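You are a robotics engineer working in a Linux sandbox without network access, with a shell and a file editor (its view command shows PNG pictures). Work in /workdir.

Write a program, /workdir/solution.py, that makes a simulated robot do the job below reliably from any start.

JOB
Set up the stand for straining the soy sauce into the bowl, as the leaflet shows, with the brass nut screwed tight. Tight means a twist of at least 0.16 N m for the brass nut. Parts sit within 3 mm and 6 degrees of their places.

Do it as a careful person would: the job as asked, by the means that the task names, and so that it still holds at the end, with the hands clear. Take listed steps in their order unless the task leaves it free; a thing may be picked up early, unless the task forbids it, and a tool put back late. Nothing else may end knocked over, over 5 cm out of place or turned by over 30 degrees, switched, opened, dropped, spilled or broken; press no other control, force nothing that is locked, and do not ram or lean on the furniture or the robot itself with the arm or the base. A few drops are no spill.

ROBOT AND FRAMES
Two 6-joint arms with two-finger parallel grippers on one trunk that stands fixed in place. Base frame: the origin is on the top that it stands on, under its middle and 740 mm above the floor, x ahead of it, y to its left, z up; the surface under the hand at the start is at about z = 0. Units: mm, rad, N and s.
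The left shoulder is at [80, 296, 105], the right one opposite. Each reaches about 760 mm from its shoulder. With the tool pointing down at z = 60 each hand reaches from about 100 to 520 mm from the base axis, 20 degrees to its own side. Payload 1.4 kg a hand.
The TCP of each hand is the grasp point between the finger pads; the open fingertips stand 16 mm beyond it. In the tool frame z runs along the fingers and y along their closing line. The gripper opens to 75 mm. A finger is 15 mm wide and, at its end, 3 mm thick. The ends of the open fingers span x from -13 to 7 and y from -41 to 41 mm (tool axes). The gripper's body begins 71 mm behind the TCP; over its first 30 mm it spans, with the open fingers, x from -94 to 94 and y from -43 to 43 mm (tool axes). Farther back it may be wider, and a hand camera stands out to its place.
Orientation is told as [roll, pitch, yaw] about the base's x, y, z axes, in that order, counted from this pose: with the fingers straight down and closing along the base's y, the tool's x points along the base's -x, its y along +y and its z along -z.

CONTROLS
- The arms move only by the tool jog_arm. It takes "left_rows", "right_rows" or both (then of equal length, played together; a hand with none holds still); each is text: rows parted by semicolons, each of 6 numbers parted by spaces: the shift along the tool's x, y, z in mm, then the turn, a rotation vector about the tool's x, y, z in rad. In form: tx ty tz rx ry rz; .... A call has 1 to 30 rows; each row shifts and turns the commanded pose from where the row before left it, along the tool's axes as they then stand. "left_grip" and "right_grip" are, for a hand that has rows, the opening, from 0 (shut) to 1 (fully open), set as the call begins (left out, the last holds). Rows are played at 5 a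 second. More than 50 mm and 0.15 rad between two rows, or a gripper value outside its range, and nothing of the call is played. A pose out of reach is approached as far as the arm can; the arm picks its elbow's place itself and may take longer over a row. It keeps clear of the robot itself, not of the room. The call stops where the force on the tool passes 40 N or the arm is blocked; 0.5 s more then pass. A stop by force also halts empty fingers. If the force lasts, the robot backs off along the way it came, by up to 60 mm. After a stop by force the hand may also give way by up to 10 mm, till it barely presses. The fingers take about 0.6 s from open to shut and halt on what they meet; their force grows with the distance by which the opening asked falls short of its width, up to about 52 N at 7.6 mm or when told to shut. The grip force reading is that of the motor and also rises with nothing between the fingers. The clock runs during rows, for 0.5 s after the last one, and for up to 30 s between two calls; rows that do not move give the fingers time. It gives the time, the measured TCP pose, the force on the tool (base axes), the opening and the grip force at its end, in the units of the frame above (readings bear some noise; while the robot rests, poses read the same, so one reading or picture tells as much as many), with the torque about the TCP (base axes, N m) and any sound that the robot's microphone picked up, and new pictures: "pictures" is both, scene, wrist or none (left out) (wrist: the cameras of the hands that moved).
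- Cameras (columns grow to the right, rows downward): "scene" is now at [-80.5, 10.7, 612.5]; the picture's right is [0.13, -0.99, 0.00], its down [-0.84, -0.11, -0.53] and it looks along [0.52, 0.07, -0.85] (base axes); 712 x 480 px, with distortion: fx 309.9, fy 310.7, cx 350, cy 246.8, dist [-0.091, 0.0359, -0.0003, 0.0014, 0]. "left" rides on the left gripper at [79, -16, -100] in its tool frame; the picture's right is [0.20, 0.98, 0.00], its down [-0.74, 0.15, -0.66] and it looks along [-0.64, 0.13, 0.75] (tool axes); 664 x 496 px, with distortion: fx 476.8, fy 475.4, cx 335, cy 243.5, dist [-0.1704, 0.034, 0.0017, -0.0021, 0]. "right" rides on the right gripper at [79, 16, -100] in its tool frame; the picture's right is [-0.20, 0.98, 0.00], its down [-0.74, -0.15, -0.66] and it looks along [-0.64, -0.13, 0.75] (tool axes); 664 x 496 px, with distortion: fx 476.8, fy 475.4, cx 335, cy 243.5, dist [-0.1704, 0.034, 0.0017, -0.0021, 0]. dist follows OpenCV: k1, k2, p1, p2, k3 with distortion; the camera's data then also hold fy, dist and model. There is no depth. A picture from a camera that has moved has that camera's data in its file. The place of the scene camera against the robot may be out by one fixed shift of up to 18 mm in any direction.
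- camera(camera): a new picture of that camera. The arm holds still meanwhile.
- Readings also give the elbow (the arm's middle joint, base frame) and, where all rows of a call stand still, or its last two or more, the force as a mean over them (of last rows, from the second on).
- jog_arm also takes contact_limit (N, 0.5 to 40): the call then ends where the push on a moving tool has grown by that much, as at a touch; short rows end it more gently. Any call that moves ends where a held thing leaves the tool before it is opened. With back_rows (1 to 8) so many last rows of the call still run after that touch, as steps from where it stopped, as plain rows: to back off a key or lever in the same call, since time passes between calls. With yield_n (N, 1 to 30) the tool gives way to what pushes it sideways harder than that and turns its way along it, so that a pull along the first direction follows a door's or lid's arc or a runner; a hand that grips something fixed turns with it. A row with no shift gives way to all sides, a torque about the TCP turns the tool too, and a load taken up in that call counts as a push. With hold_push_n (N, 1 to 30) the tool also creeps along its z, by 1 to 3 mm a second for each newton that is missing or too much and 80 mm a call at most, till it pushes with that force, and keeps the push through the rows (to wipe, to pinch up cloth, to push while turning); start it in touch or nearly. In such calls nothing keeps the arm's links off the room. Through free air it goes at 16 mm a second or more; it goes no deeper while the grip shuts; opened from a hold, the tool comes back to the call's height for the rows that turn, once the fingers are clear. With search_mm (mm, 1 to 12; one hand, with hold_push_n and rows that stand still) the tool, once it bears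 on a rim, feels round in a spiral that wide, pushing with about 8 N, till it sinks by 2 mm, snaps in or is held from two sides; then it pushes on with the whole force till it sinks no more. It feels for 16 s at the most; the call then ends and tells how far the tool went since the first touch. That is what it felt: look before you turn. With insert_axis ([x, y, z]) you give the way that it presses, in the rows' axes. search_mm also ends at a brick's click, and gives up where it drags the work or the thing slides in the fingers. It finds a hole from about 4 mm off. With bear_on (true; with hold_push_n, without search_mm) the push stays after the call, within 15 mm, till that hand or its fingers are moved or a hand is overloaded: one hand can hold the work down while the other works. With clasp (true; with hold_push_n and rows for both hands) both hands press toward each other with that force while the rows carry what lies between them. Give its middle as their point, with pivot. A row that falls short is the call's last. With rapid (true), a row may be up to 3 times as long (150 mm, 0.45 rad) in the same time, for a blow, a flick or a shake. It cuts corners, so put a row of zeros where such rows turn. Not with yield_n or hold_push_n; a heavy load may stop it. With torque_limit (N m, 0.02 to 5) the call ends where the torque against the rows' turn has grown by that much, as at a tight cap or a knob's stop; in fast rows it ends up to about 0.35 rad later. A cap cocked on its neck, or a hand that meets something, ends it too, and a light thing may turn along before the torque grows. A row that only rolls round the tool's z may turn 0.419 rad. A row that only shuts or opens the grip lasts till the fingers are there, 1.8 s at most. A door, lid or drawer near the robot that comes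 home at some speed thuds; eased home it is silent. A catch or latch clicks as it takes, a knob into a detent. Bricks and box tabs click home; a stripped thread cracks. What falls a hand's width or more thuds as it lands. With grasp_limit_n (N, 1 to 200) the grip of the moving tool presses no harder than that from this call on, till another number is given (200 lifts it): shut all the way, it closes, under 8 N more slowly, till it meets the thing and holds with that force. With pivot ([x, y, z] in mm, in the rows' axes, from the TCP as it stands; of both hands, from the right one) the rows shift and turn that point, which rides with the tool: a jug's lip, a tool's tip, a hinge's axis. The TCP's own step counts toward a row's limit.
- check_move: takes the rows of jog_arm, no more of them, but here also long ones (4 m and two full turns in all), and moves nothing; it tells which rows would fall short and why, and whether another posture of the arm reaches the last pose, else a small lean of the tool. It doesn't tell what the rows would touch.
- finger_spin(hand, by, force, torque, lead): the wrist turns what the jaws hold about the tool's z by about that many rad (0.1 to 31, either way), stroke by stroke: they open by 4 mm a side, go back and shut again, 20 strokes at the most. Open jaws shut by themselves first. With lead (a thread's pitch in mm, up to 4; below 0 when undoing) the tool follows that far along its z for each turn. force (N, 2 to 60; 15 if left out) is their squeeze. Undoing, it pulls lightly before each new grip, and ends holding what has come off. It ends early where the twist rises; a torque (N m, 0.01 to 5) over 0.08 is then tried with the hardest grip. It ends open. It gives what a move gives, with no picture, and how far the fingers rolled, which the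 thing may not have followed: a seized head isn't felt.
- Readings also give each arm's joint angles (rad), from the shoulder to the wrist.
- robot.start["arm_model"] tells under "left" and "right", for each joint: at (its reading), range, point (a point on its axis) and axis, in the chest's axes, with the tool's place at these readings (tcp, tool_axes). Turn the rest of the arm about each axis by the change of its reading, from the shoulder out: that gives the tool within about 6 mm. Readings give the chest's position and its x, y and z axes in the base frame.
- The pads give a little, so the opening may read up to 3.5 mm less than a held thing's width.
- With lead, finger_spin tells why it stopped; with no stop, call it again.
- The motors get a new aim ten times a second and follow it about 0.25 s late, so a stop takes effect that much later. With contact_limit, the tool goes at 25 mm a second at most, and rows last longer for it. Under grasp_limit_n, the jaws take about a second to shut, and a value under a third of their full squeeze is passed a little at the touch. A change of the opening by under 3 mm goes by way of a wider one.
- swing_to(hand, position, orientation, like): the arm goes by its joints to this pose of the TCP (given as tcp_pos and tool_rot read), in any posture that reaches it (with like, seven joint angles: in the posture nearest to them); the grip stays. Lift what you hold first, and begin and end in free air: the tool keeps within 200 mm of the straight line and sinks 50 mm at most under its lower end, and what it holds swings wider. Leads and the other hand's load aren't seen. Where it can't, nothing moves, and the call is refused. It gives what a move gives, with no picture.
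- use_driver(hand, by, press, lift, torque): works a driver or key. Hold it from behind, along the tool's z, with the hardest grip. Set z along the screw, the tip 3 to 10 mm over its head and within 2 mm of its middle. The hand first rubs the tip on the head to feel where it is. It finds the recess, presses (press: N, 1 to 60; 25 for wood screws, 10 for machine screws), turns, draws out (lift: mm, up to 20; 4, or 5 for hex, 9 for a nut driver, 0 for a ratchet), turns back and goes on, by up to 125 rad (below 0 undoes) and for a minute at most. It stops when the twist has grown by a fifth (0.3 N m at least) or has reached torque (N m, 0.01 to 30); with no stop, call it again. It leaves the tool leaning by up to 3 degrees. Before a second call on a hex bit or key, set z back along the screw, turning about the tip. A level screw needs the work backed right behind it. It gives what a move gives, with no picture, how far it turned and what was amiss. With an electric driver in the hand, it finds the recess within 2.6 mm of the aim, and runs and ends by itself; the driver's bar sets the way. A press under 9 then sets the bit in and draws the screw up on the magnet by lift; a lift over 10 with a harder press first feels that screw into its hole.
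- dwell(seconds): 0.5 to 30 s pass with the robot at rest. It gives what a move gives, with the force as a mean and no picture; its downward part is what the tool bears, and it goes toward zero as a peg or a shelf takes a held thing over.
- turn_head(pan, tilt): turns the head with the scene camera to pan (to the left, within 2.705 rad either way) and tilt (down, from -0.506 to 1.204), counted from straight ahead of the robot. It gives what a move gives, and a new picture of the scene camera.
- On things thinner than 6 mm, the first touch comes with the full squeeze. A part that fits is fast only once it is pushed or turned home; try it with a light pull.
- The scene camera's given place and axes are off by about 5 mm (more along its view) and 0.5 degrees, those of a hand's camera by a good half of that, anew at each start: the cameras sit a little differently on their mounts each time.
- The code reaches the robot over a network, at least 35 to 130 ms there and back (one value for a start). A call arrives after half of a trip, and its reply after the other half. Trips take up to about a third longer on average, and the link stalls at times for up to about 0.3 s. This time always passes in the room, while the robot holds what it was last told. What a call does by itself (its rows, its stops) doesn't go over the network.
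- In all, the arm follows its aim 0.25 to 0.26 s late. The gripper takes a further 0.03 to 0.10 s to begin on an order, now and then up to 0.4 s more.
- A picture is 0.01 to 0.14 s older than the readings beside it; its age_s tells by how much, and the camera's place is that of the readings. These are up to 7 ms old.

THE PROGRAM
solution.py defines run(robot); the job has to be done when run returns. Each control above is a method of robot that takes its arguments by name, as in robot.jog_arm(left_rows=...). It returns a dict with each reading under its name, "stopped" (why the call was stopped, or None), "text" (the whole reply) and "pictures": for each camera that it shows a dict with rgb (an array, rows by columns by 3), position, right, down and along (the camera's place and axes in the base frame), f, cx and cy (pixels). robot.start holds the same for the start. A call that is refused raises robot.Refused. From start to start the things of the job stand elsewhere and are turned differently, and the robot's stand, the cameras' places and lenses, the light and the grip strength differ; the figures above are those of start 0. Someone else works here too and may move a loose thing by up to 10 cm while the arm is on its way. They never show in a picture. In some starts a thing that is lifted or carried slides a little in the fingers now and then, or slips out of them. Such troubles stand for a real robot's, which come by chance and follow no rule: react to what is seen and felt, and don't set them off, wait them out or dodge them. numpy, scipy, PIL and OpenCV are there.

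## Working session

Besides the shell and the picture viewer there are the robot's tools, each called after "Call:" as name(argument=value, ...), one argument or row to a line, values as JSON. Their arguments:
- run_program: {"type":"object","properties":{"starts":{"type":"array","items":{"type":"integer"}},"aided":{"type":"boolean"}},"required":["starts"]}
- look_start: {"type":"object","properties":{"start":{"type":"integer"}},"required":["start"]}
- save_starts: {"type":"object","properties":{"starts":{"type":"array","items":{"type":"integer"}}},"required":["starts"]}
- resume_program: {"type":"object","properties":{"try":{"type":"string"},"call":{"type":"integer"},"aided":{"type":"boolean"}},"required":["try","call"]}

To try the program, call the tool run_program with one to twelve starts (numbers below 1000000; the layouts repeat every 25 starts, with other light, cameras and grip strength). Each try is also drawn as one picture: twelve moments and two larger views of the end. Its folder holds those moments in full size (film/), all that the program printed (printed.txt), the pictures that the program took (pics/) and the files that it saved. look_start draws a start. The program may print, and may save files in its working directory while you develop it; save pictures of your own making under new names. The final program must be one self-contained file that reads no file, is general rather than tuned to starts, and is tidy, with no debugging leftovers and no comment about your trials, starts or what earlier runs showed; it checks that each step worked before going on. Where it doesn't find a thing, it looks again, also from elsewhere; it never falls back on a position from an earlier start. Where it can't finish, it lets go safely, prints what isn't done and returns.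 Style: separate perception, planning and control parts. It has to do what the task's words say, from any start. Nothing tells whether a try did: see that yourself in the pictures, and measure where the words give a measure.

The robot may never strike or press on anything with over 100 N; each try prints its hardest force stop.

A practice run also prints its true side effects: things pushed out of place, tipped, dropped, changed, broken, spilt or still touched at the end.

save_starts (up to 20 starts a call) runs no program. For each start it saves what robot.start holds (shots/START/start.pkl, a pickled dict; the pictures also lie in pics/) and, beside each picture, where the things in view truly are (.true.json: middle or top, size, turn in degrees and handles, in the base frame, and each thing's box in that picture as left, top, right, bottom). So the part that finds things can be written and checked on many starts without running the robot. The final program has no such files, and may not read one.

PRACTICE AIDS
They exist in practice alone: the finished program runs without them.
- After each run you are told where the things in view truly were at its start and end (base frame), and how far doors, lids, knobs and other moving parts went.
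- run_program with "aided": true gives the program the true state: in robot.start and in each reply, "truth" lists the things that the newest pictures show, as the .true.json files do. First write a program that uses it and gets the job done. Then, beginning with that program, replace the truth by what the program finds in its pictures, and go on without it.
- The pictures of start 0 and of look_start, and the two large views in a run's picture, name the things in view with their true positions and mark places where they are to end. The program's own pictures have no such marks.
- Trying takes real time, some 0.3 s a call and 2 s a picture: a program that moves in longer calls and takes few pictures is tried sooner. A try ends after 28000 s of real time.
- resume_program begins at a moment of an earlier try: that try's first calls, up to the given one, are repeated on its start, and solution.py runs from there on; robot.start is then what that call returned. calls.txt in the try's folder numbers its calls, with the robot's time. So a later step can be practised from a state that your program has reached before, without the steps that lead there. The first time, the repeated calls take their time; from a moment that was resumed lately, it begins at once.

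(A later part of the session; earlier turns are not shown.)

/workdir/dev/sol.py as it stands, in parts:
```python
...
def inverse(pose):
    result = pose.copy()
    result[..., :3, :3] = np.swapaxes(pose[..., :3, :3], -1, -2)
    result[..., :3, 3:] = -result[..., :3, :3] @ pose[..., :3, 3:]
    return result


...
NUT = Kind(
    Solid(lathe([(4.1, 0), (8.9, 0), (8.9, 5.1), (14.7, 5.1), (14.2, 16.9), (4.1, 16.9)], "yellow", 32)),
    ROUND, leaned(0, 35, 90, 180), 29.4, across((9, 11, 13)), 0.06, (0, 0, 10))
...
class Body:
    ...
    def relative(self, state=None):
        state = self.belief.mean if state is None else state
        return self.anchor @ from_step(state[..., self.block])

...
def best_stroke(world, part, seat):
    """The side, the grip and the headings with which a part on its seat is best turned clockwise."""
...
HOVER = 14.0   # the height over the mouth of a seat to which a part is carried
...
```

```bash
cd /workdir; cat src/70_job.py; cat dev/x_dev.py; cat dev/t_plan.py; cat dev/t_find.py
```

```text
# =============================================================================
# The job: the leaflet's steps
# =============================================================================

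TRIES = 7


class Assembler:
    """Works through the leaflet, checks each step and sets right what goes wrong."""

    def __init__(self, robot):
        self.world = World()
        self.rig = Rig(robot, self.world)
        self.scout = Scout(self.rig)
        self.porter = Porter(self.scout)
        self.things = self.scout.things

    def seat_error(self, step):
        """The step from a part's seat to where it is, about the edge that bears; its symmetry is allowed for."""
        part = self.things[step.part]
        errors = to_step(inverse(self.things[step.host].pose() @ step.bearing)
                         @ part.pose() @ part.kind.symmetry @ shift(0, 0, step.mouth))
        return errors[norm(errors[:, 3:]).argmin()] * (1, 1, 1, 1, 1, part.kind.symmetry is not ROUND)

    def sits(self, step):
        error = self.seat_error(step)
        return (norm(error[:2]) < step.play[0] + 2.5 and abs(error[2]) < 1.8
                and norm(error[3:5]) < 0.05 and abs(error[5]) < 0.085)

    def views_of_seat(self, step, cameras):
        """The cameras that stand ready, then some more that are brought to look from other sides."""
        yield from cameras
        unlike = [self.world.arms[side].camera()[:3, 2] for side in cameras]
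        for _ in range(2):
            hand = self.scout.aim((self.things[step.host].pose() @ step.bearing)[:3, 3], 200.0, 0.45, unlike)
            if hand:
                unlike.append(hand.arm.camera()[:3, 2])
                yield hand.side

    def check_seat(self, step, cameras):
        """Make sure by pictures that a part sits on its seat, and from then on believe it held there."""
        part, host, about = self.things[step.part], self.things[step.host], shift(0, 0, step.mouth)
        part.put(host, part.relative(), carried(about, spread(3, 0.07)))
        part.trusted, support = True, 0.0
        for count, side in enumerate(self.views_of_seat(step, cameras), 1):
            view, verdict = self.scout.look(side)
            support = max(support, verdict.get(part, 0.0))
            if count >= len(cameras) and support >= SEEN and self.sits(step):
                sideways, tilt, heading = step.play
                play = carried(about, spread((sideways, sideways, 0.2), (tilt, tilt, heading)))
                part.put(host, step.seat @ turn(Z, self.seat_error(step)[5]), play / 2, play)
                self.world.register(view, [part])
                return
        error = self.seat_error(step)
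        self.scout.lose(step.part)
        raise Setback(f"it seems {norm(error[:3]):.1f} mm and {np.degrees(norm(error[3:])):.0f} degrees off its seat")

    def seek_on_seat(self, step):
        """Look whether a missing part is on its seat, hangs over it or lies askew in it."""
        part, host, about = self.things[step.part], self.things[step.host], shift(0, 0, step.mouth)
        candidates = np.concatenate([
            shift(0, 0, np.arange(0, step.travel + 4, 6)) @ step.seat,
            products(step.seat, turn(Z, np.linspace(-0.6, 0.6, 5)) if step.kind is CUP else PLAIN),
            *(products(step.bearing @ shift(0, 0, 3 + 20 * tilt), circle(8) @ turn(Y, tilt) @ inverse(circle(8)),
                       inverse(about)) for tilt in (0.15, 0.35, 0.6) if step.host != "post")])
        middle = (host.pose() @ step.bearing)[:3, 3] + step.travel / 3 * UP
        unlike, before = [], part.pose()
        for _ in range(2):
            seer = self.scout.aim(middle, 200.0 + step.travel, 0.5, unlike)
            if not seer:
                break
            view = self.scout.look(seer.side)[0]
            unlike.append(view.source.camera()[:3, 2])
            if part.trusted:
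                return
            part.put(host, step.seat, spread(3, 0.06))
            part.trusted = self.world.relocate(view, part, candidates, carried(about, spread(3, 0.07)), 0.65)
            if not part.trusted:
                self.scout.note(step.part, part.kind, before)

    def recover(self, step, regrasp):
        """After a setback, bring a part that was in a hand to a state from which the step can begin anew."""
        part = self.things[step.part]
        hand = self.porter.holder(part)
        if not hand:
            return
        hand.close(GRIP_FORCE)
        if hand.arm.opening < EMPTY:
            self.porter.let_go(hand, None)
            return self.scout.lose(step.part)
        held = self.porter.measure_hold(hand, [hand.side])
        hand.glide(shift(0, 0, clearing_height(self.world, part)) @ hand.arm.pose())
        if regrasp or not held:
            self.porter.put_aside(hand)

    def is_placed(self, step):
        """Whether a part is believed to be on its seat or, if it has a thread, on that."""
        if self.things[step.part].carrier is not self.things[step.host]:
            return False
        return self.sits(step) or (step.thread > 0 and norm(self.seat_error(step)[:3]) < step.thread + 4)

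    def fit(self, step):
        """One try at a step."""
        part, host, cameras = self.things[step.part], self.things[step.host], []
        if not self.is_placed(step):
            hand, pose = self.porter.bring(part, host.pose() @ step.seat, step.travel + HOVER)
            insertion = Insertion(self.porter, hand, step, pose)
            with self.porter.trying(insertion.tool_at(0)):
                insertion.run()
            cameras = insertion.cameras
        if step.thread:
            screwing = Screwing(self.scout, step)
            screwing.run()
            cameras = [screwing.hand.side]
        self.check_seat(step, cameras)

    def complete(self, step):
        """Try a step till it has worked."""
        self.porter.failed.clear()
        for attempt in range(TRIES):
            try:
                self.recover(step, regrasp=attempt % 2 == 0)
                if attempt and not self.things[step.part].trusted and norm(self.seat_error(step)[:2]) < 120:
                    self.seek_on_seat(step)
                return self.fit(step)
            except Setback as setback:
                print(f"{step.part}: {setback}")
        raise Setback(f"the {step.part} could not be fitted")

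    def withdraw(self, step):
        """Set down what is held, and take both hands clear."""
        for _ in range(3):
            with suppress(Setback):
                self.recover(step, regrasp=True)
        for hand in list(self.rig.hands.values()) * 2:
            with suppress(Setback):
                self.rig.park(hand)


def run(robot):
    assembler, left = Assembler(robot), list(STEPS)
    try:
        assembler.rig.unfold()
        assembler.scout.survey()
        while left:
            assembler.complete(left[0])
            left.pop(0)
    except Setback as setback:
        print(f"Stopped: {setback}.  Not done: {', '.join(step.part for step in left)}.")
    assembler.withdraw((left or STEPS)[0])
# ---- development wrapper: logs, checkpoints
import pickle, time, traceback, io, sys
np.set_printoptions(precision=1, suppress=True, linewidth=200)
class D: n=0; log=None; rec=None; t=0; scout=None; t0=time.time(); pic=None; truth={}; step=STEPS[0]
def say(*a):
    if D.log is None: D.log=open('log.txt','w'); D.rec=open('rec.pkl','wb')
    print(f'[{D.n} {D.t:.0f}s]',*a,file=D.log,flush=True)
def nm(b): return next((k for k,v in D.scout.things.items() if v is b),'?')
def wrap(cls,name):
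    def deco(f):
        old=getattr(cls,name); setattr(cls,name,lambda self,*a,**k: f(old,self,*a,**k))
    return deco
@wrap(Scout,'__init__')
def _(old,self,rig):
    old(self,rig); D.scout=self; say('start')
@wrap(Rig,'call')
def _(old,self,control,**k):
    D.n+=1
    if D.n>1400: raise RuntimeError('too many calls')
    r=old(self,control,**k); D.t=r.get('t',D.t)
    if r.get('pictures'): D.pic=(D.n,list(r['pictures'])[0])
    if r.get('stopped'): say('STOPPED',r['stopped'])
    for line in r.get('text','').split('\n'):
        if 'sound' in line.lower() or 'heard' in line.lower(): say('SOUND',line)
    if D.rec: pickle.dump(dict(k='call',n=D.n,control=control,args=k,rep={a:b for a,b in r.items() if a not in('pictures',)},cmd={s:h.command for s,h in self.hands.items()},post={s:h.arm.posture for s,h in self.hands.items()}),D.rec)
    return r
@wrap(World,'register')
def _(old,self,view,bodies,*a,**k):
    self.recall(view); c0=view.source.camera(); t0=time.time()
    v=old(self,view,bodies,*a,**k); c1=view.source.camera()
    held=''
    for b in bodies:
        if isinstance(b.carrier,Arm) and b in v: held+=f' held {to_step(b.anchor@from_step(self.belief.mean[b.block])@inverse(b.anchor))*[1,1,1,1e3,1e3,1e3]}'
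    say('  reg',D.pic,to_step(inverse(c0)@c1)*[1,1,1,1e3,1e3,1e3],f'{time.time()-t0:.1f}s',' '.join(f'{nm(b)[:7]}:{s:.2f}' for b,s in v.items()),held)
    pickle.dump(dict(k='reg',pic=D.pic,cam=c1,bodies=[(nm(b),b.pose()) for b in self.bodies],verdict={nm(b):s for b,s in v.items()},tools={s:(a.pose(),a.opening) for s,a in self.arms.items()}),D.rec); D.rec.flush()
    return v
@wrap(World,'relocate')
def _(old,self,view,body,*a,**k):
    p=body.pose(); r=old(self,view,body,*a,**k); say('RELOCATE',nm(body),r,to_step(inverse(p)@body.pose())*[1,1,1,1e3,1e3,1e3]); return r
@wrap(Body,'loosen')
def _(old,self,share=1.0):
    if share==1: say('SLIP',nm(self))
    old(self,share)
@wrap(World,'align_fingers')
def _(old,self,arm,p):
    s=old(self,arm,p); say('fingers',arm.side,f'{s:.2f}',self.belief.mean[arm.mount]*[1,1,1,1e3,1e3,1e3]); return s
@wrap(Scout,'note')
def _(old,self,name,kind,p):
    say('note',name,kind.centre(p),f'tilt {tilt_of(p):.2f}'); return old(self,name,kind,p)
@wrap(Scout,'confirm')
def _(old,self,view,name,*a):
    s=old(self,view,name,*a); say('confirm',name,f'{s:.2f}',self.things[name].trusted); return s
@wrap(Scout,'seek')
def _(old,self,name,thorough):
    say('SEEK',name,thorough); return old(self,name,thorough)
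@wrap(Scout,'aim')
def _(old,self,*a,**k):
    h=old(self,*a,**k)
    if h: c=h.arm.camera(); say('aim',h.side,a[0],'dir',np.round(c[:3,2],2).tolist(),f'range {norm(c[:3,3]-a[0]):.0f}')
    else: say('NO VIEWPOINT',a[0])
    return h
def err(h,tool):
    p=h.arm.pose(); return np.r_[p[:3,3]-tool[:3,3],to_step(p@inverse(tool))[3:]*1e3]
@wrap(Hand,'glide')
def _(old,self,tool,*a,**k):
    d=tool[:3,3]-self.arm.pose()[:3,3]; old(self,tool,*a,**k); say('glide',self.side,d,'err',err(self,tool),'F',self.rig.reply[self.side+'_force'],self.arm.opening)
@wrap(Hand,'trim')
def _(old,self,tool,point,*a,**k):
    n=D.n; old(self,tool,point,*a,**k); say('trim',D.n-n,'err',(apply(self.arm.pose(),point[None])-apply(tool,point[None]))[0],err(self,tool)[3:],'bias',self.leads.mean[:,0]*1e3,'f',np.round(self.leads.mean[:,1],2).tolist())
@wrap(Hand,'travel')
def _(old,self,c):
    old(self,c); say('travel',self.side,len(c),np.round(c[-1],2).tolist(),'short',(c[-1]-self.arm.posture)*1e3)
@wrap(Hand,'set_opening')
def _(old,self,o,**k):
    old(self,o,**k); say('opening',self.side,o,'->',self.arm.opening,self.rig.reply[self.side+'_gripper_force'])
@wrap(Insertion,'wiggle')
def _(old,self,tool,push):
    p=self.hand.arm.pose(); old(self,tool,push); say('WIGGLE',push,err(self.hand,p))
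@wrap(Insertion,'line_up')
def _(old,self,nudge):
    say('LINEUP',nudge); old(self,nudge)
@wrap(Porter,'measure_hold')
def _(old,self,h,c):
    r=old(self,h,c); p=h.arm.load; st=D.step; off=inverse(self.things[st.host].pose()@st.seat)@p.pose()
    g=inverse(p.relative()); say('hold',nm(p),r,'tcp',g[:3,3],'z',np.round(g[:3,2],2).tolist(),'| off',apply(off,np.array([(0,0,st.mouth)]))[0]-(0,0,st.mouth),off[:2,2]*1e3,f'yaw {np.arctan2(off[1,0],off[0,0])*1e3:.0f}'); return r
@wrap(Porter,'set_down')
def _(old,self,h,p):
    say('SETDOWN',p[:3,3],f'tilt {tilt_of(p):.2f}'); old(self,h,p)
@wrap(Assembler,'sits')
def _(old,self,st):
    r=old(self,st); say('seat',st.part,bool(r),self.seat_error(st)*[1,1,1,1e3,1e3,1e3]); return r
@wrap(Assembler,'complete')
def _(old,self,st):
    D.step=st; say('=====',st.part); old(self,st); say('DONE',st.part,f'real {time.time()-D.t0:.0f}s'); checkpoint(st.part.split()[0])
@wrap(Scout,'survey')
def _(old,self):
    say('survey'); old(self); checkpoint('survey')
_oi=Setback.__init__
def _si(self,*a): _oi(self,*a); say('SETBACK',*a)
Setback.__init__=_si
KINDS=[*FURNITURE.values(),*PART_KINDS.values()]
def checkpoint(tag):
    s=D.scout; W=s.world; ref=lambda c: None if c is None else c.side if isinstance(c,Arm) else nm(c)
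    pickle.dump(dict(n=D.n,mean=W.belief.mean,cov=W.belief.covariance,white=W.casts,depth=W.table_depth,told=W.head.told,
        bodies=[(nm(b),KINDS.index(b.kind),ref(b.carrier),b.anchor,b.trusted,b.slip) for b in W.bodies],
        arms={k:(a.readings,a.lag,a.opening,ref(a.load),a.looks) for k,a in W.arms.items()},
        hands={k:(h.command,h.way,h.leads.mean,h.leads.covariance) for k,h in s.rig.hands.items()}),open(f'ck_{tag}.pkl','wb'))
    say('CHECKPOINT',tag,D.n)
def restore(robot,path):
    c=pickle.load(open(path,'rb')) if isinstance(path,str) else pickle.loads(path)
    class R0:
        start=robot.start if 'left_joint angles' in robot.start else robot.dwell(seconds=.5)
        def __getattr__(s,k): return getattr(robot,k)
    A=Assembler(R0()); W,s,rig=A.world,A.scout,A.rig; D.n=c['n']+('left_joint angles' not in robot.start); say('restored')
    for name,k,*_ in c['bodies']: s.things[name]=W.add(KINDS[k])
    get=lambda r: None if r is None else W.arms.get(r) or s.things[r]
    for name,_,car,anchor,tr,slip in c['bodies']: b=s.things[name]; b.carrier,b.anchor,b.trusted,b.slip=get(car),anchor,tr,slip
    W.belief.mean,W.belief.covariance,W.casts,W.table_depth,W.head.told=c['mean'],c['cov'],{k:v for k,v in c['white'].items() if isinstance(v,list)},c['depth'],c['told']
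    for k,a in W.arms.items(): a.readings,a.lag,a.opening,l,a.looks=c['arms'][k]; a.load=get(l)
    for k,h in rig.hands.items(): h.command,h.way,h.leads.mean,h.leads.covariance=c['hands'][k]
    return A
_run=run
def run(robot):
    try: (RUN if 'RUN' in globals() else _run)(robot)
    except BaseException as e:
        say(traceback.format_exc()); print(traceback.format_exc()[-600:])
    print(f'end {D.n} calls {D.t:.0f}s real {time.time()-D.t0:.0f}s')
@wrap(Hand,'swoop')
def _(old,self,tool,point,*a,**k):
    old(self,tool,point,*a,**k); say('swoop err',(apply(self.arm.pose(),point[None])-apply(tool,point[None]))[0],err(self,tool)[3:],'bias',self.leads.mean[:,0]*1e3,'f',np.round(self.leads.mean[:,1],2).tolist())
@wrap(Screwing,'sweep')
def _(old,self,h,**k):
    old(self,h,**k); r=self.rig.reply; s=self.hand.side; say('sweep',round(h[-1],2),'err',err(self.hand,self.tools(h[-1])),'F',r[s+'_force'],'M',r[s+'_moment'],self.hand.arm.opening,r[s+'_gripper_force'])
@wrap(Assembler,'seek_on_seat')
def _(old,self,st):
    say('SEEKSEAT',st.part); old(self,st); say('SEEKSEAT ->',self.things[st.part].trusted,self.seat_error(st)*[1,1,1,1e3,1e3,1e3])
@wrap(Screwing,'watch')
def _(old,self,*a):
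    old(self,*a); say('NUT',(self.nut.relative()-self.step.seat)[:3,3].round(2).tolist(),self.nut.relative()[:2,2]*1e3,'hand err',err(self.hand,self.tools(self.headings[0])))
from tru import *
import sys
def world_of(s):
    W=World(); TH={}
    for t in truth(survey_log(s)):
        k=KN[t['name']]; b=W.add(k); b.trusted=k not in (TUB,LEAFLET); b.name=t['name']; b.put(None,tpose(t),spread(1,.01)); TH.setdefault(k,[]).append(b)
    gb=TH[GREEN_BOARD][0].pose()[:3,3]
    for k,o in ((BASE,(-5,-250)),(LEAFLET,(255,-440)),(TUB,(80,-760))):
        if k not in TH: b=W.add(k); b.trusted=k is BASE; b.put(None,shift(gb[0]+o[0],gb[1]+o[1],0),spread(1,.01)); TH[k]=[b]
    for a in W.arms.values(): a.note(PARKED.copy(),np.zeros(6),75); a.looks=9
    g=TABLE_GRID; W.table_depth=np.minimum(np.minimum(g[:,0]-20,700-g[:,0]),780-abs(g[:,1]))
    return W,TH
def desc(k,g):
    z=g[:3,2]; return f'lean {np.degrees(np.arccos(-z[2])):.0f} tcp {g[:3,3].round(0)}'
if __name__=='__main__':
  for st in STEPS:
    t0=time.time(); print(st.part,len(grips_for(st.kind)[0]),f'{time.time()-t0:.1f}s')
  for s in map(int,sys.argv[1:]):
    W,TH=world_of(s); N={'base':TH[BASE][0]}; print('== layout',s,N['base'].pose()[:2,3])
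    for st in STEPS:
        if not TH.get(st.kind): print('  missing',st.part); b=W.add(st.kind); b.put(N[st.host],st.seat,spread(1,.01)); N[st.part]=b; continue
        b=N[st.part]=TH[st.kind].pop(0); t0=time.time(); out=''
        try:
            T=Transfer(W,b,N[st.host].pose()@st.seat,st.travel+12); nf={sd:int(np.isfinite(v).sum()) for sd,v in T.onward.items()}
            for it in range(3):
                side,tool=T.pick(LIFT+(20 if st.kind is POST else 0)); a=W.arms[side]
                R=Room(W,a); a.opening=opening_for(st.kind); q=R.postures(tool@shift(0,0,-STAND_OFF)); r1=R.route(q)
                g0=Room(W,a,[b]).gaps(R.postures(tool)[None],a.opening)[0]
                b.put(a,inverse(tool)@b.pose(),spread(1,.01)); a.load=b; a.note(a.posture_for(shift(0,0,LIFT+(20 if st.kind is POST else 0))@tool),np.zeros(6),st.kind.width)
                stop,pose=T.destination(side); t2=pose@inverse(b.relative()); R=Room(W,a); q2=R.postures(shift(0,0,stop.rise)@t2); r2=R.route(q2)
                out+=f' {side[0]} {desc(st.kind,inverse(b.relative()))} gap {g0:.0f}/{R.gaps(R.postures(t2)[None],opening_for(st.kind))[0]:.0f} az {np.degrees(np.arctan2(t2[1,2],t2[0,2])):.0f} q {q2} r{len(r1)}{len(r2)}'
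                if st.kind is NUT: out+=f' stroke {np.diff(longest_stroke(R,NUT,pose,inverse(b.relative())))}'
                if stop is T.seat:
                    a.note(q2,np.zeros(6),st.kind.width); o=W.arms['left' if side=='right' else 'right']
                    tg=pose[:3,3]+st.travel*UP; vp=viewpoints(Room(W,o),tg,220,.3,[a.camera()[:3,2]])
                    if vp: c=Room(W,o).tools(vp[0][1])@o.lens(); d=tg-c[:3,3]; out+=f' wit {vp[0][0]:.1f} d{norm(d):.0f} el{np.degrees(np.arcsin(-unit(d)[2])):.0f} x{np.degrees(np.arccos(unit(d)@a.camera()[:3,2])):.0f} r{len(Room(W,o).route(vp[0][1]))}'
                    else: out+=' NOWIT'
                a.load=None; b.put(None,pose,spread(1,.01)); a.note(a.posture_for(t2@shift(0,0,-STAND_OFF)),np.zeros(6),opening_for(st.kind)); out+=f' back{len(Room(W,a).route(PARKED))}'; a.note(PARKED.copy(),np.zeros(6),75)
                if stop is T.seat: break
                out+=' REGRASP'
        except Setback as e: out+=f' FAIL {e}'
        for a in W.arms.values(): a.load=None; a.note(PARKED.copy(),np.zeros(6),75)
        b.put(N[st.host],st.seat,spread(1,.01))
        print(f'  {st.part:10s} {time.time()-t0:.1f}s',list(nf.values()),out,flush=True)
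from tru import *
import sys
NAME={v:k for k,v in KN.items()}
def mid(k,P): return k.centre(P)
def survey(s,show=True):
    L=survey_log(s); W=World(); TR=truth(L); V=[]; T0=time.time()
    for e in L[4:7]:
        r=e['rep']
        for sd in SIDES: W.arms[sd].note(read_joints(r,sd),np.zeros(6),r[sd+'_gripper_width'])
        V.append(r['pictures']['scene'])
    V=[W.view('scene',p) for p in V]; out=[]
    for k in [BASE,GREEN_BOARD,BLUE_BOARD,LEAFLET,TUB,POST,BOWL,SPACER,DISC,NUT,BASKET,RING_ARM,RING_ARM,FUNNEL,CUP]:
        t0=time.time()
        if k is LEAFLET:
            sp=W.bodies[0].pose()[:2,3]+(250,-170); g=sight(W,clearest_view(V,sp,200),k,sp,150)
        elif k is POST: g=Sighting(1,W.bodies[1].pose()@POST_HOLDER)
        else: g=find(W,V,k)
        d,t=min([(norm(mid(k,g.pose)-mid(k,tpose(t))),t) for t in TR if KN[t['name']] is k],default=(-1,None),key=lambda a:a[0])
        dy=(to_step(inverse(tpose(t))@g.pose)[5] if t and k in(RING_ARM,CUP,GREEN_BOARD,BLUE_BOARD,BASE) else 0)
        out.append(f'{NAME[k].split()[-1][:4]} {g.score:.2f}/{d:.0f}'+(f'/t{tilt_of(g.pose):.1f}' if tilt_of(g.pose)>.25 else '')+(f'/y{dy:.1f}' if abs(dy)>.15 else '')+('!!' if d>30 else ''))
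        b=W.add(k); b.put(None,g.pose,resting_spread(k,g.pose))
        if k is LEAFLET:
            for v in V: W.register(v,W.bodies)
            W.table_depth=table_spots(W,V)
    if show: print(s,f'{time.time()-T0:.0f}s',' '.join(out),flush=True)
    return W,V
if __name__=='__main__':
    for s in map(int,sys.argv[1:]): survey(s)
```

```bash
cd /workdir/dev; python3 - <<'E'
s=open('t_plan.py').read()
s=s.replace("st.travel+12)","st.travel+HOVER,[])")
s=s.replace("if st.kind is NUT: out+=f' stroke {np.diff(longest_stroke(R,NUT,pose,inverse(b.relative())))}'","if st.kind is NUT and stop is T.seat: sk=best_stroke(W,b,pose); out+=f' stroke {sk[0]} {len(sk[2])}'")
open('t_plan.py','w').write(s)
E
(time python3 t_plan.py 3 4 24 2 6 > /tmp/p1.txt 2>&1) 2>/tmp/t1.txt &
(time python3 t_plan.py 9 12 14 15 18 > /tmp/p2.txt 2>&1) 2>/tmp/t2.txt; wait; cat /tmp/p1.txt /tmp/t1.txt | cut -c1-260; cat /tmp/p2.txt | cut -c1-260
```

```text
bowl 16 0.0s
post 390 0.1s
lower arm 891 0.3s
funnel 199 0.0s
gauze disc 114 0.0s
spacer 324 0.1s
upper arm 891 0.0s
nut 324 0.1s
cup 3022 1.7s
basket 324 0.0s
== layout 3 [345. -32.]
  bowl       2.0s [16, 16]  r lean 31 tcp [45. -9. 35.] gap 12/12 az 60 q [ 0.96 -0.03  2.11  0.51  0.05 -0.38] r24 wit 4.5 d352 el25 x99 r2 back2
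  post       2.0s [142, 137]  l lean 60 tcp [ -2.   0. 144.] gap 12/12 az -0 q [-0.96  0.31  1.35  0.68  0.79 -0.62] r32 wit 1.2 d275 el35 x57 r2 back3
  lower arm  2.9s [57, 41]  l lean 18 tcp [ 4. -0. 33.] gap 12/12 az -45 q [ 0.55  0.35  1.62  1.07 -0.31  1.33] r22 back2 REGRASP l lean 54 tcp [-0.  5. 36.] gap 5/12 az -90 q [-0.55  0.62  0.53  1.35 -0.76  0.76] r23 wit 0.9 d275 el6 x113 r2 back2
  funnel     2.4s [21, 21]  r lean 45 tcp [ 3. -1. 75.] gap 12/5 az -15 q [ 1.25  0.17  1.64  1.25 -0.78 -1.66] r24 wit 1.8 d352 el15 x75 r2 back2
  gauze disc 2.1s [50, 64]  r lean 24 tcp [-3.  1. 28.] gap 12/7 az 45 q [ 0.82  0.14  1.49  1.08 -0.01  0.03] r23 wit 0.8 d275 el25 x72 r2 back2
  spacer     5.2s [28, 23]  l lean 12 tcp [ 0.  4. 22.] gap 6/6 az -120 q [-0.38  0.05  2.07  1.03 -0.21 -1.43] r33 back2 REGRASP r lean 48 tcp [ 0. -6. 21.] gap 5/10 az -0 q [ 0.81  0.29  1.05  1.12 -0.57  0.61] r33 wit 1.2 d275 el6 x67 r2 back3
  upper arm  1.1s [59, 56]  l lean 54 tcp [-7.  0. 41.] gap 10/12 az 0 q [-0.95  0.54  0.65  1.26  0.72 -0.68] r23 wit 1.8 d275 el25 x47 r2 back2
  nut        5.3s [35, 38]  l lean 42 tcp [-6.  0. 21.] gap 6/7 az -45 q [-0.74  0.46  0.79  1.14 -0.03  0.03] r23 stroke right 20 wit 0.9 d275 el6 x67 r2 back2
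  cup        1.5s [100, 46]  r lean 45 tcp [ 3.  1. 42.] gap 11/3 az 105 q [0.4  0.12 1.59 1.29 0.78 1.76] r23 wit 0.5 d220 el25 x73 r2 back2
  basket     3.0s [26, 27]  r lean 36 tcp [-5. -0. 37.] gap 12/7 az 45 q [ 0.83  0.01  1.41  1.08 -0.03  0.03] r23 wit 0.7 d275 el15 x79 r2 back2
== layout 4 [360. -30.]
  bowl       1.6s [16, 16]  r lean 31 tcp [ 15. -43.  35.] gap 12/12 az 60 q [ 0.92  0.01  2.07  0.51  0.07 -0.41] r23 wit 4.5 d352 el55 x99 r2 back2
  post       1.6s [141, 136]  l lean 66 tcp [ -2.   0. 171.] gap 12/12 az 0 q [-0.95  0.29  1.35  0.56  0.84 -0.52] r22 wit 1.2 d275 el35 x62 r2 back3
  lower arm  3.8s [52, 39]  l lean 24 tcp [ 0. -4. 32.] gap 12/12 az 105 q [ 0.31  0.56  1.34  1.21  0.42 -1.51] r22 back2 REGRASP l lean 54 tcp [-7.  0. 41.] gap 10/12 az -0 q [-0.91  0.58  0.58  1.26  0.7  -0.65] r23 wit 1.9 d275 el25 x47 r2 back3
  funnel     3.4s [21, 24]  r lean 45 tcp [ 3. -0. 75.] gap 12/5 az -15 q [ 1.2   0.19  1.63  1.21 -0.78 -1.72] r24 wit 1.8 d352 el15 x75 r2 back2
  gauze disc 3.2s [50, 62]  r lean 42 tcp [-4. -2. 27.] gap 12/7 az 45 q [ 0.8  -0.1   1.86  0.63 -0.01  0.01] r33 wit 0.7 d275 el25 x80 r2 back2
  spacer     1.9s [27, 23]  r lean 48 tcp [-6.  0. 21.] gap 2/10 az -0 q [ 0.79  0.34  0.98  1.13 -0.56  0.59] r33 wit 1.2 d275 el6 x67 r2 back3
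  upper arm  0.9s [54, 51]  l lean 54 tcp [-7.  0. 41.] gap 10/12 az 0 q [-0.91  0.58  0.58  1.26  0.7  -0.65] r23 wit 1.8 d275 el25 x47 r2 back2
  nut        6.1s [35, 38]  r lean 48 tcp [-6. -2. 21.] gap 6/9 az 30 q [ 0.66  0.18  1.23  0.87 -0.1   0.09] r33 stroke right 20 wit 1.0 d275 el15 x53 r2 back2
  cup        1.6s [99, 44]  r lean 54 tcp [ 7. -2. 45.] gap 12/4 az 75 q [ 0.59 -0.14  1.74  0.73  0.56 -0.47] r23 wit 0.7 d275 el25 x98 r2 back2
  basket     5.3s [26, 27]  l lean 48 tcp [ 6.  2. 36.] gap 12/7 az -45 q [-0.93  0.01  1.51  0.76  0.1  -0.1 ] r43 wit 0.9 d275 el15 x82 r2 back2
== layout 24 [355. -29.]
  bowl       1.8s [16, 16]  r lean 31 tcp [-20. -41.  35.] gap 12/12 az 60 q [ 0.93  0.    2.08  0.51  0.06 -0.4 ] r23 wit 4.4 d352 el55 x99 r2 back2
  post       1.3s [142, 139]  l lean 66 tcp [ -2.   0. 171.] gap 12/12 az 0 q [-0.96  0.28  1.37  0.56  0.85 -0.53] r22 wit 1.3 d275 el45 x70 r2 back3
  lower arm  8.2s [54, 44]  l lean 42 tcp [-0. -3. 31.] gap 12/12 az -135 q [-1.12  0.01  2.13  0.69 -0.68  1.13] r24 back2 REGRASP r lean 48 tcp [-4.  0. 37.] gap 12/6 az -0 q [ 0.79  0.39  0.85  1.22 -0.56  0.6 ] r23 wit 1.3 d275 el6 x67 r2 back3
  funnel     3.2s [21, 24]  r lean 45 tcp [-2.  2. 75.] gap 12/5 az -15 q [ 1.22  0.19  1.62  1.22 -0.78 -1.7 ] r24 wit 1.7 d352 el15 x75 r2 back2
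  gauze disc 2.4s [50, 63]  r lean 42 tcp [ 4.  1. 27.] gap 12/7 az 45 q [ 0.81 -0.11  1.87  0.63 -0.02  0.02] r23 wit 0.7 d275 el25 x80 r2 back2
  spacer     5.0s [28, 23]  l lean 12 tcp [-1. -0. 23.] gap 8/6 az -60 q [-0.57  0.2   1.84  0.91 -0.1   0.47] r22 back2 REGRASP r lean 48 tcp [-0. -6. 21.] gap 5/10 az -0 q [ 0.8   0.33  1.    1.13 -0.56  0.6 ] r33 wit 1.2 d275 el6 x67 r2 back3
  upper arm  1.0s [56, 53]  l lean 54 tcp [-7.  0. 41.] gap 10/12 az 0 q [-0.92  0.56  0.63  1.25  0.7  -0.66] r23 wit 1.9 d275 el25 x47 r2 back2
  nut        4.5s [35, 38]  l lean 42 tcp [ 5.  1. 21.] gap 12/7 az -45 q [-0.72  0.49  0.74  1.16 -0.04  0.05] r23 stroke right 20 wit 0.9 d275 el6 x67 r2 back2
  cup        9.7s [100, 46]  r lean 18 tcp [ 2.  3. 37.] gap 12/12 az -15 q [-0.04  0.08  1.92  0.82 -0.07  0.21] r22 back2 REGRASP r lean 45 tcp [ 3.  1. 42.] gap 11/3 az 105 q [0.39 0.16 1.54 1.3  0.77 1.76] r23 wit 0.5 d220 el15 x82 r2 back2
  basket     3.6s [26, 27]  l lean 48 tcp [ 6. -3. 36.] gap 6/7 az -45 q [-0.94 -0.    1.53  0.77  0.11 -0.1 ] r33 wit 1.0 d275 el25 x96 r2 back2
== layout 2 [360.  70.]
  bowl       1.4s [16, 16]  r lean 31 tcp [43. 15. 35.] gap 12/12 az 75 q [ 1.03  0.28  1.75  0.57  0.15 -0.54] r24 wit 4.5 d352 el55 x99 r2 back2
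  post       1.0s [160, 101]  l lean 66 tcp [ -2.  -0. 171.] gap 12/12 az -0 q [-0.78 -0.02  1.73  0.4   0.69 -0.38] r23 wit 1.1 d275 el35 x62 r2 back3
  lower arm  0.9s [36, 10]  l lean 48 tcp [-4.  0. 37.] gap 12/6 az -0 q [-0.7   0.25  1.05  1.12  0.5  -0.52] r23 wit 1.2 d275 el6 x67 r2 back3
  funnel     2.6s [24, 21]  r lean 66 tcp [-7.  4. 76.] gap 12/7 az 60 q [ 0.9  -0.1   2.01  0.06  0.13 -0.06] r24 wit 0.8 d220 el15 x101 r3 back2
  gauze disc 3.0s [64, 43]  l lean 42 tcp [ 4.  1. 27.] gap 11/7 az -45 q [-0.69 -0.21  1.95  0.65 -0.06  0.07] r33 wit 0.7 d275 el25 x80 r2 back2
  spacer     1.4s [28, 24]  l lean 42 tcp [-0. -6. 21.] gap 7/10 az -0 q [-0.68  0.33  0.96  1.23  0.43 -0.54] r23 wit 1.3 d275 el6 x67 r2 back3
  upper arm  1.1s [48, 51]  l lean 48 tcp [-3. -0. 31.] gap 12/12 az 0 q [-0.7   0.24  1.08  1.09  0.5  -0.51] r23 wit 1.2 d275 el6 x67 r2 back2
  nut        4.8s [40, 31]  l lean 42 tcp [ 5. -3. 21.] gap 6/9 az -30 q [-0.56  0.21  1.14  1.04  0.03 -0.03] r23 stroke left 20 wit 1.0 d275 el6 x67 r2 back2
  cup        1.1s [84, 39]  l lean 54 tcp [-4. -6. 45.] gap 12/7 az -30 q [-0.81 -0.34  1.91  0.63  0.23 -0.17] r33 wit 0.6 d275 el25 x72 r2 back2
  basket     2.2s [30, 26]  r lean 42 tcp [-3.  5. 36.] gap 12/7 az 60 q [ 0.93  0.26  1.18  0.97  0.08 -0.09] r23 wit 0.9 d275 el15 x81 r2 back2
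== layout 6 [ 360. -130.]
  bowl       1.3s [16, 16]  r lean 31 tcp [-15.  43.  35.] gap 12/12 az 45 q [ 0.74 -0.23  2.28  0.54  0.03 -0.34] r23 wit 4.5 d352 el25 x111 r2 back2
  post       1.5s [111, 187]  r lean 66 tcp [ -2.   0. 171.] gap 12/12 az 0 q [ 0.63 -0.18  1.89  0.35 -0.57  0.29] r32 wit 1.0 d275 el25 x65 r2 back2
  lower arm  0.9s [41, 13]  r lean 54 tcp [-7. -0. 41.] gap 12/12 az -0 q [ 0.59 -0.02  1.41  0.87 -0.47  0.37] r23 wit 1.1 d275 el6 x68 r2 back3
  funnel     1.9s [19, 22]  r lean 24 tcp [-1. -3. 81.] gap 10/7 az 30 q [ 0.58 -0.02  1.53  1.21 -0.02  0.05] r23 wit 0.8 d275 el15 x63 r2 back2
  gauze disc 2.5s [39, 65]  r lean 42 tcp [ 4.  2. 27.] gap 12/7 az 30 q [ 0.59 -0.34  2.05  0.69 -0.04  0.05] r23 wit 0.7 d220 el6 x67 r3 back2
  spacer     1.7s [20, 10]  r lean 45 tcp [ 6.  0. 21.] gap 5/10 az -0 q [ 0.55  0.1   1.28  1.04 -0.38  0.41] r33 wit 1.2 d275 el6 x82 r2 back3
  upper arm  0.9s [43, 25]  r lean 48 tcp [-3. -0. 31.] gap 12/12 az 0 q [ 0.56  0.08  1.29  0.99 -0.4   0.39] r23 wit 1.2 d275 el6 x67 r2 back2
  nut        11.6s [29, 41]  l lean 42 tcp [-4. -4. 21.] gap 6/5 az -45 q [-0.61 -0.14  2.35  0.19 -0.11  0.13] r22 back2 REGRASP r lean 48 tcp [ 6. -3. 21.] gap 5/11 az 15 q [ 0.49 -0.01  1.44  0.86 -0.17  0.15] r33 stroke right 20 wit 1.0 d275 el15 x53 r2 ba
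  cup        10.3s [99, 28]  r lean 30 tcp [ 2.  3. 37.] gap 12/12 az -15 q [ 1.21  0.73  1.19  1.16 -0.52 -1.69] r24 back2 REGRASP r lean 54 tcp [ 5. -5. 45.] gap 12/7 az 45 q [ 0.45 -0.47  1.98  0.69  0.27 -0.2 ] r33 wit 0.6 d275 el25 x85 r2 back2
  basket     2.3s [22, 28]  r lean 42 tcp [ 3.  5. 36.] gap 12/7 az 30 q [ 0.59 -0.28  1.71  0.97 -0.04  0.05] r23 wit 0.8 d275 el15 x66 r2 back2

real	2m36.633s
user	2m33.355s
sys	0m0.999s
bowl 16 0.0s
post 390 0.1s
lower arm 891 0.3s
funnel 199 0.0s
gauze disc 114 0.0s
spacer 324 0.1s
upper arm 891 0.0s
nut 324 0.1s
cup 3022 1.7s
basket 324 0.1s
== layout 9 [360. -30.]
  bowl       2.5s [16, 16]  r lean 31 tcp [-15. -43.  35.] gap 12/12 az 30 q [ 0.67  0.    2.07  0.51 -0.08  0.43] r24 wit 3.5 d352 el68 x69 r2 back2
  post       1.4s [141, 131]  l lean 66 tcp [ -2.   0. 171.] gap 12/12 az 0 q [-0.95  0.29  1.35  0.56  0.84 -0.52] r22 wit 1.4 d275 el45 x70 r2 back3
  lower arm  0.7s [52, 17]  l lean 54 tcp [-7.  0. 41.] gap 10/12 az -0 q [-0.91  0.59  0.58  1.26  0.7  -0.65] r23 wit 1.8 d275 el25 x47 r2 back3
  funnel     3.5s [21, 24]  r lean 45 tcp [ 2. -1. 75.] gap 12/5 az -15 q [ 1.2   0.19  1.63  1.21 -0.78 -1.72] r24 wit 1.8 d352 el15 x75 r2 back2
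  gauze disc 1.8s [50, 62]  r lean 24 tcp [-1. -1. 29.] gap 12/5 az -15 q [ 1.08  0.22  1.51  1.3  -0.41 -1.82] r23 wit 1.7 d352 el15 x93 r2 back2
  spacer     1.5s [27, 23]  r lean 48 tcp [-0. -6. 21.] gap 5/10 az -0 q [ 0.79  0.35  0.98  1.13 -0.55  0.59] r33 wit 1.2 d275 el6 x67 r2 back3
  upper arm  1.1s [54, 51]  l lean 54 tcp [-7.  0. 41.] gap 10/12 az 0 q [-0.91  0.58  0.58  1.26  0.7  -0.65] r23 wit 1.9 d275 el25 x47 r2 back2
  nut        5.0s [35, 38]  r lean 42 tcp [ 1.  5. 21.] gap 6/9 az 30 q [ 0.65  0.31  1.    1.08 -0.09  0.1 ] r33 stroke right 20 wit 1.0 d275 el15 x52 r2 back2
  cup        1.3s [99, 44]  r lean 30 tcp [ 2. -3. 47.] gap 12/6 az 30 q [ 0.83  0.17  1.22  1.24 -0.15  0.27] r23 wit 0.8 d275 el25 x75 r2 back2
  basket     2.8s [26, 27]  r lean 36 tcp [ 5. -0. 37.] gap 12/7 az 45 q [ 0.8   0.05  1.36  1.08 -0.01  0.01] r23 wit 0.7 d275 el15 x79 r2 back2
== layout 12 [360. -30.]
  bowl       1.6s [16, 16]  r lean 31 tcp [43. 15. 35.] gap 12/12 az 60 q [ 0.92  0.01  2.07  0.51  0.07 -0.41] r23 wit 4.4 d352 el25 x111 r2 back2
  post       1.6s [141, 130]  l lean 66 tcp [ -2.   0. 171.] gap 12/12 az 0 q [-0.95  0.29  1.35  0.56  0.84 -0.52] r22 wit 1.2 d275 el35 x62 r2 back3
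  lower arm  2.0s [52, 18]  r lean 48 tcp [-4. -0. 37.] gap 12/6 az 0 q [ 0.78  0.4   0.83  1.22 -0.55  0.59] r23 wit 1.3 d275 el6 x67 r2 back3
  funnel     2.6s [21, 24]  r lean 66 tcp [ 7. -4. 76.] gap 12/7 az 45 q [ 0.8  -0.41  2.24  0.13 -0.01  0.01] r23 wit 0.7 d275 el25 x77 r2 back2
  gauze disc 2.4s [49, 61]  r lean 30 tcp [-3.  0. 28.] gap 11/6 az 45 q [ 0.8   0.09  1.59  0.93 -0.01  0.01] r23 wit 0.8 d275 el25 x75 r2 back2
  spacer     8.8s [27, 23]  l lean 42 tcp [ 6. -0. 21.] gap 6/5 az -30 q [-1.19  1.09  0.53  0.89  0.42 -0.53] r24 back3 REGRASP r lean 45 tcp [ 6.  0. 21.] gap 5/10 az -0 q [ 0.77  0.41  0.86  1.23 -0.52  0.6 ] r23 wit 1.3 d275 el6 x67 r2 back3
  upper arm  0.9s [54, 51]  l lean 54 tcp [-7.  0. 41.] gap 10/12 az 0 q [-0.91  0.59  0.57  1.27  0.7  -0.65] r23 wit 1.9 d275 el25 x47 r2 back2
  nut        4.9s [35, 38]  l lean 48 tcp [-2.  6. 21.] gap 6/7 az -45 q [-0.71  0.35  1.01  0.92 -0.05  0.05] r23 stroke right 20 wit 1.0 d275 el6 x67 r2 back2
  cup        10.2s [99, 44]  r lean 24 tcp [-4.  0. 40.] gap 12/12 az -60 q [ 0.55  0.03  2.11  1.01 -0.42 -1.54] r23 back2 REGRASP r lean 45 tcp [ 3.  1. 42.] gap 11/3 az 105 q [0.39 0.18 1.51 1.31 0.77 1.75] r34 wit 0.5 d220 el15 x83 r2 back2
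  basket     3.4s [26, 26]  r lean 48 tcp [-6.  3. 36.] gap 12/7 az 45 q [ 0.8  -0.15  1.67  0.77 -0.01  0.01] r23 wit 0.8 d275 el15 x82 r2 back2
== layout 14 [ 360. -230.]
  bowl       1.2s [8, 16]  r lean 31 tcp [-3. 46. 35.] gap 12/12 az 15 q [ 0.52 -0.35  2.35  0.58 -0.13 -0.08] r23 wit 4.5 d352 el25 x86 r2 back2
  post       1.1s [72, 147]  r lean 66 tcp [ -2.   0. 171.] gap 12/12 az 0 q [ 0.29 -0.36  2.04  0.31 -0.27  0.12] r32 wit 1.0 d275 el25 x65 r2 back2
  lower arm  1.7s [25, 5]  l lean 24 tcp [-4.  0. 32.] gap 12/12 az 60 q [-0.34 -0.46  2.4   1.1   0.41 -1.37] r22 back2 REGRASP r lean 48 tcp [-4.  0. 37.] gap 12/6 az 0 q [ 0.25 -0.09  1.45  0.94 -0.19  0.17] r23 wit 1.1 d275 el15 x68 r2 back3
  funnel     1.6s [15, 19]  r lean 24 tcp [ 2.  1. 81.] gap 12/7 az 15 q [ 0.26 -0.17  1.66  1.22  0.   -0.  ] r23 wit 0.9 d275 el15 x63 r2 back2
  gauze disc 2.3s [27, 62]  r lean 30 tcp [-2.  2. 28.] gap 12/6 az 15 q [ 0.26 -0.31  1.93  0.98  0.   -0.  ] r23 wit 0.9 d220 el6 x66 r2 back2
  spacer     0.6s [15, 14]  r lean 48 tcp [ 0.  6. 21.] gap 5/10 az -0 q [ 0.25 -0.12  1.55  0.87 -0.19  0.17] r23 wit 1.2 d275 el6 x67 r2 back2
  upper arm  0.7s [27, 33]  r lean 48 tcp [-3.  0. 31.] gap 12/12 az 0 q [ 0.25 -0.09  1.48  0.92 -0.19  0.17] r23 wit 1.1 d275 el15 x68 r2 back2
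  nut        3.0s [23, 44]  r lean 42 tcp [ 0. -6. 21.] gap 6/12 az -0 q [ 0.24 -0.02  1.39  1.03 -0.16  0.18] r23 stroke right 20 wit 1.2 d275 el6 x82 r2 back2
  cup        1.4s [85, 24]  r lean 24 tcp [ 1. -2. 48.] gap 12/7 az 30 q [ 0.23 -0.12  1.48  1.37  0.12 -0.27] r23 wit 0.8 d275 el15 x63 r2 back2
  basket     2.0s [18, 25]  r lean 42 tcp [ 3.  5. 36.] gap 12/7 az 15 q [ 0.26 -0.43  1.79  1.02  0.   -0.  ] r23 wit 0.9 d275 el15 x66 r2 back2
== layout 15 [360. 270.]
  bowl       1.1s [16, 0]  l lean 31 tcp [ 9. 45. 35.] gap 12/12 az 0 q [ 0.13 -0.41  2.4   0.6  -0.06 -0.19] r23 wit 3.5 d275 el68 x64 r2 back2
  post       0.7s [147, 7]  l lean 66 tcp [ -2.   0. 171.] gap 12/12 az 0 q [-0.13 -0.4   2.06  0.3   0.12 -0.05] r23 wit 1.5 d275 el45 x70 r2 back2
  lower arm  5.6s [5, 0]  l lean 30 tcp [-0.  3. 32.] gap 12/12 az -60 q [-0.66  0.53  1.38  0.71 -0.19  0.34] r24 back2 REGRASP l lean 48 tcp [-4.  0. 37.] gap 12/6 az 0 q [-0.11 -0.12  1.48  0.93  0.08 -0.07] r23 wit 1.2 d275 el15 x68 r2 back3
  funnel     2.8s [19, 13]  l lean 45 tcp [ 3.  1. 75.] gap 12/5 az -60 q [ 0.49 -0.24  2.04  1.29 -0.78 -1.62] r23 wit 0.7 d275 el15 x82 r2 back2
  gauze disc 1.7s [59, 23]  l lean 42 tcp [-3.  3. 27.] gap 12/7 az -0 q [-0.16 -0.53  2.15  0.78  0.11 -0.12] r23 wit 1.0 d275 el15 x66 r2 back2
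  spacer     6.7s [14, 9]  l lean 0 tcp [ 1. -0. 23.] gap 7/7 az 45 q [-0.55  0.36  1.64  1.13  0.   -1.33] r23 back2 REGRASP l lean 48 tcp [ 0.  6. 21.] gap 5/10 az -0 q [-0.11 -0.15  1.57  0.86  0.08 -0.07] r23 wit 1.2 d275 el15 x68 r2 back2
  upper arm  0.6s [33, 13]  l lean 48 tcp [-3.  0. 31.] gap 12/12 az 0 q [-0.11 -0.12  1.51  0.9   0.08 -0.07] r23 wit 1.1 d275 el15 x68 r2 back2
  nut        10.9s [44, 17]  l lean 0 tcp [-1. -1. 23.] gap 8/7 az -105 q [-0.8   0.39  1.61  1.14  0.    1.03] r33 back2 REGRASP l lean 48 tcp [-2.  6. 21.] gap 5/12 az -0 q [-0.11 -0.15  1.57  0.86  0.08 -0.07] r23 stroke left 20 wit 1.2 d275 el6 x67 r2 back
  cup        1.1s [28, 11]  l lean 30 tcp [-2. -3. 47.] gap 12/6 az -30 q [-0.03 -0.23  1.6   1.29 -0.24  0.44] r23 wit 0.8 d275 el25 x75 r2 back2
  basket     1.7s [27, 16]  l lean 42 tcp [ 5.  1. 36.] gap 12/6 az 0 q [-0.16 -0.45  1.8   1.04  0.11 -0.12] r23 wit 1.0 d275 el15 x66 r2 back2
== layout 18 [360. -30.]
  bowl       1.4s [16, 16]  r lean 31 tcp [ 26. -38.  35.] gap 12/12 az 60 q [ 0.92  0.01  2.07  0.51  0.07 -0.41] r23 wit 4.4 d352 el25 x99 r2 back2
  post       1.4s [141, 130]  l lean 66 tcp [ -2.   0. 171.] gap 12/12 az 0 q [-0.95  0.29  1.35  0.56  0.84 -0.52] r22 wit 1.1 d275 el35 x62 r2 back3
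  lower arm  4.3s [52, 16]  l lean 24 tcp [ 0. -4. 32.] gap 12/12 az -150 q [-1.24  0.14  1.91  1.   -0.41  1.36] r23 back2 REGRASP r lean 48 tcp [-4. -0. 37.] gap 12/6 az -0 q [ 0.78  0.4   0.83  1.22 -0.55  0.59] r23 wit 1.2 d275 el6 x67 r2 back3
  funnel     2.5s [21, 24]  r lean 54 tcp [-2. -7. 78.] gap 12/7 az 45 q [ 0.8  -0.27  1.99  0.46 -0.01  0.01] r23 wit 0.7 d275 el25 x85 r2 back2
  gauze disc 1.9s [49, 61]  r lean 42 tcp [ 2. -4. 27.] gap 12/7 az 45 q [ 0.8  -0.1   1.86  0.63 -0.01  0.01] r23 wit 0.7 d275 el25 x80 r2 back2
  spacer     1.8s [27, 23]  r lean 42 tcp [-6. -0. 21.] gap 5/10 az 0 q [ 0.76  0.49  0.71  1.35 -0.48  0.61] r33 wit 1.3 d275 el6 x67 r2 back3
  upper arm  1.3s [54, 51]  r lean 48 tcp [-3. -0. 31.] gap 12/12 az 0 q [ 0.78  0.39  0.87  1.19 -0.55  0.58] r23 wit 1.3 d275 el6 x67 r2 back2
  nut        4.6s [35, 38]  l lean 42 tcp [-4. -4. 21.] gap 6/7 az -45 q [-0.72  0.52  0.68  1.18 -0.05  0.05] r33 stroke right 20 wit 0.9 d275 el6 x67 r2 back2
  cup        78.3s [99, 44]  FAIL no way was found to hold it
  basket     2.3s [26, 26]  r lean 36 tcp [ 3. -3. 37.] gap 12/7 az 45 q [ 0.8   0.06  1.36  1.09 -0.01  0.01] r23 wit 0.7 d275 el15 x79 r2 back2
```

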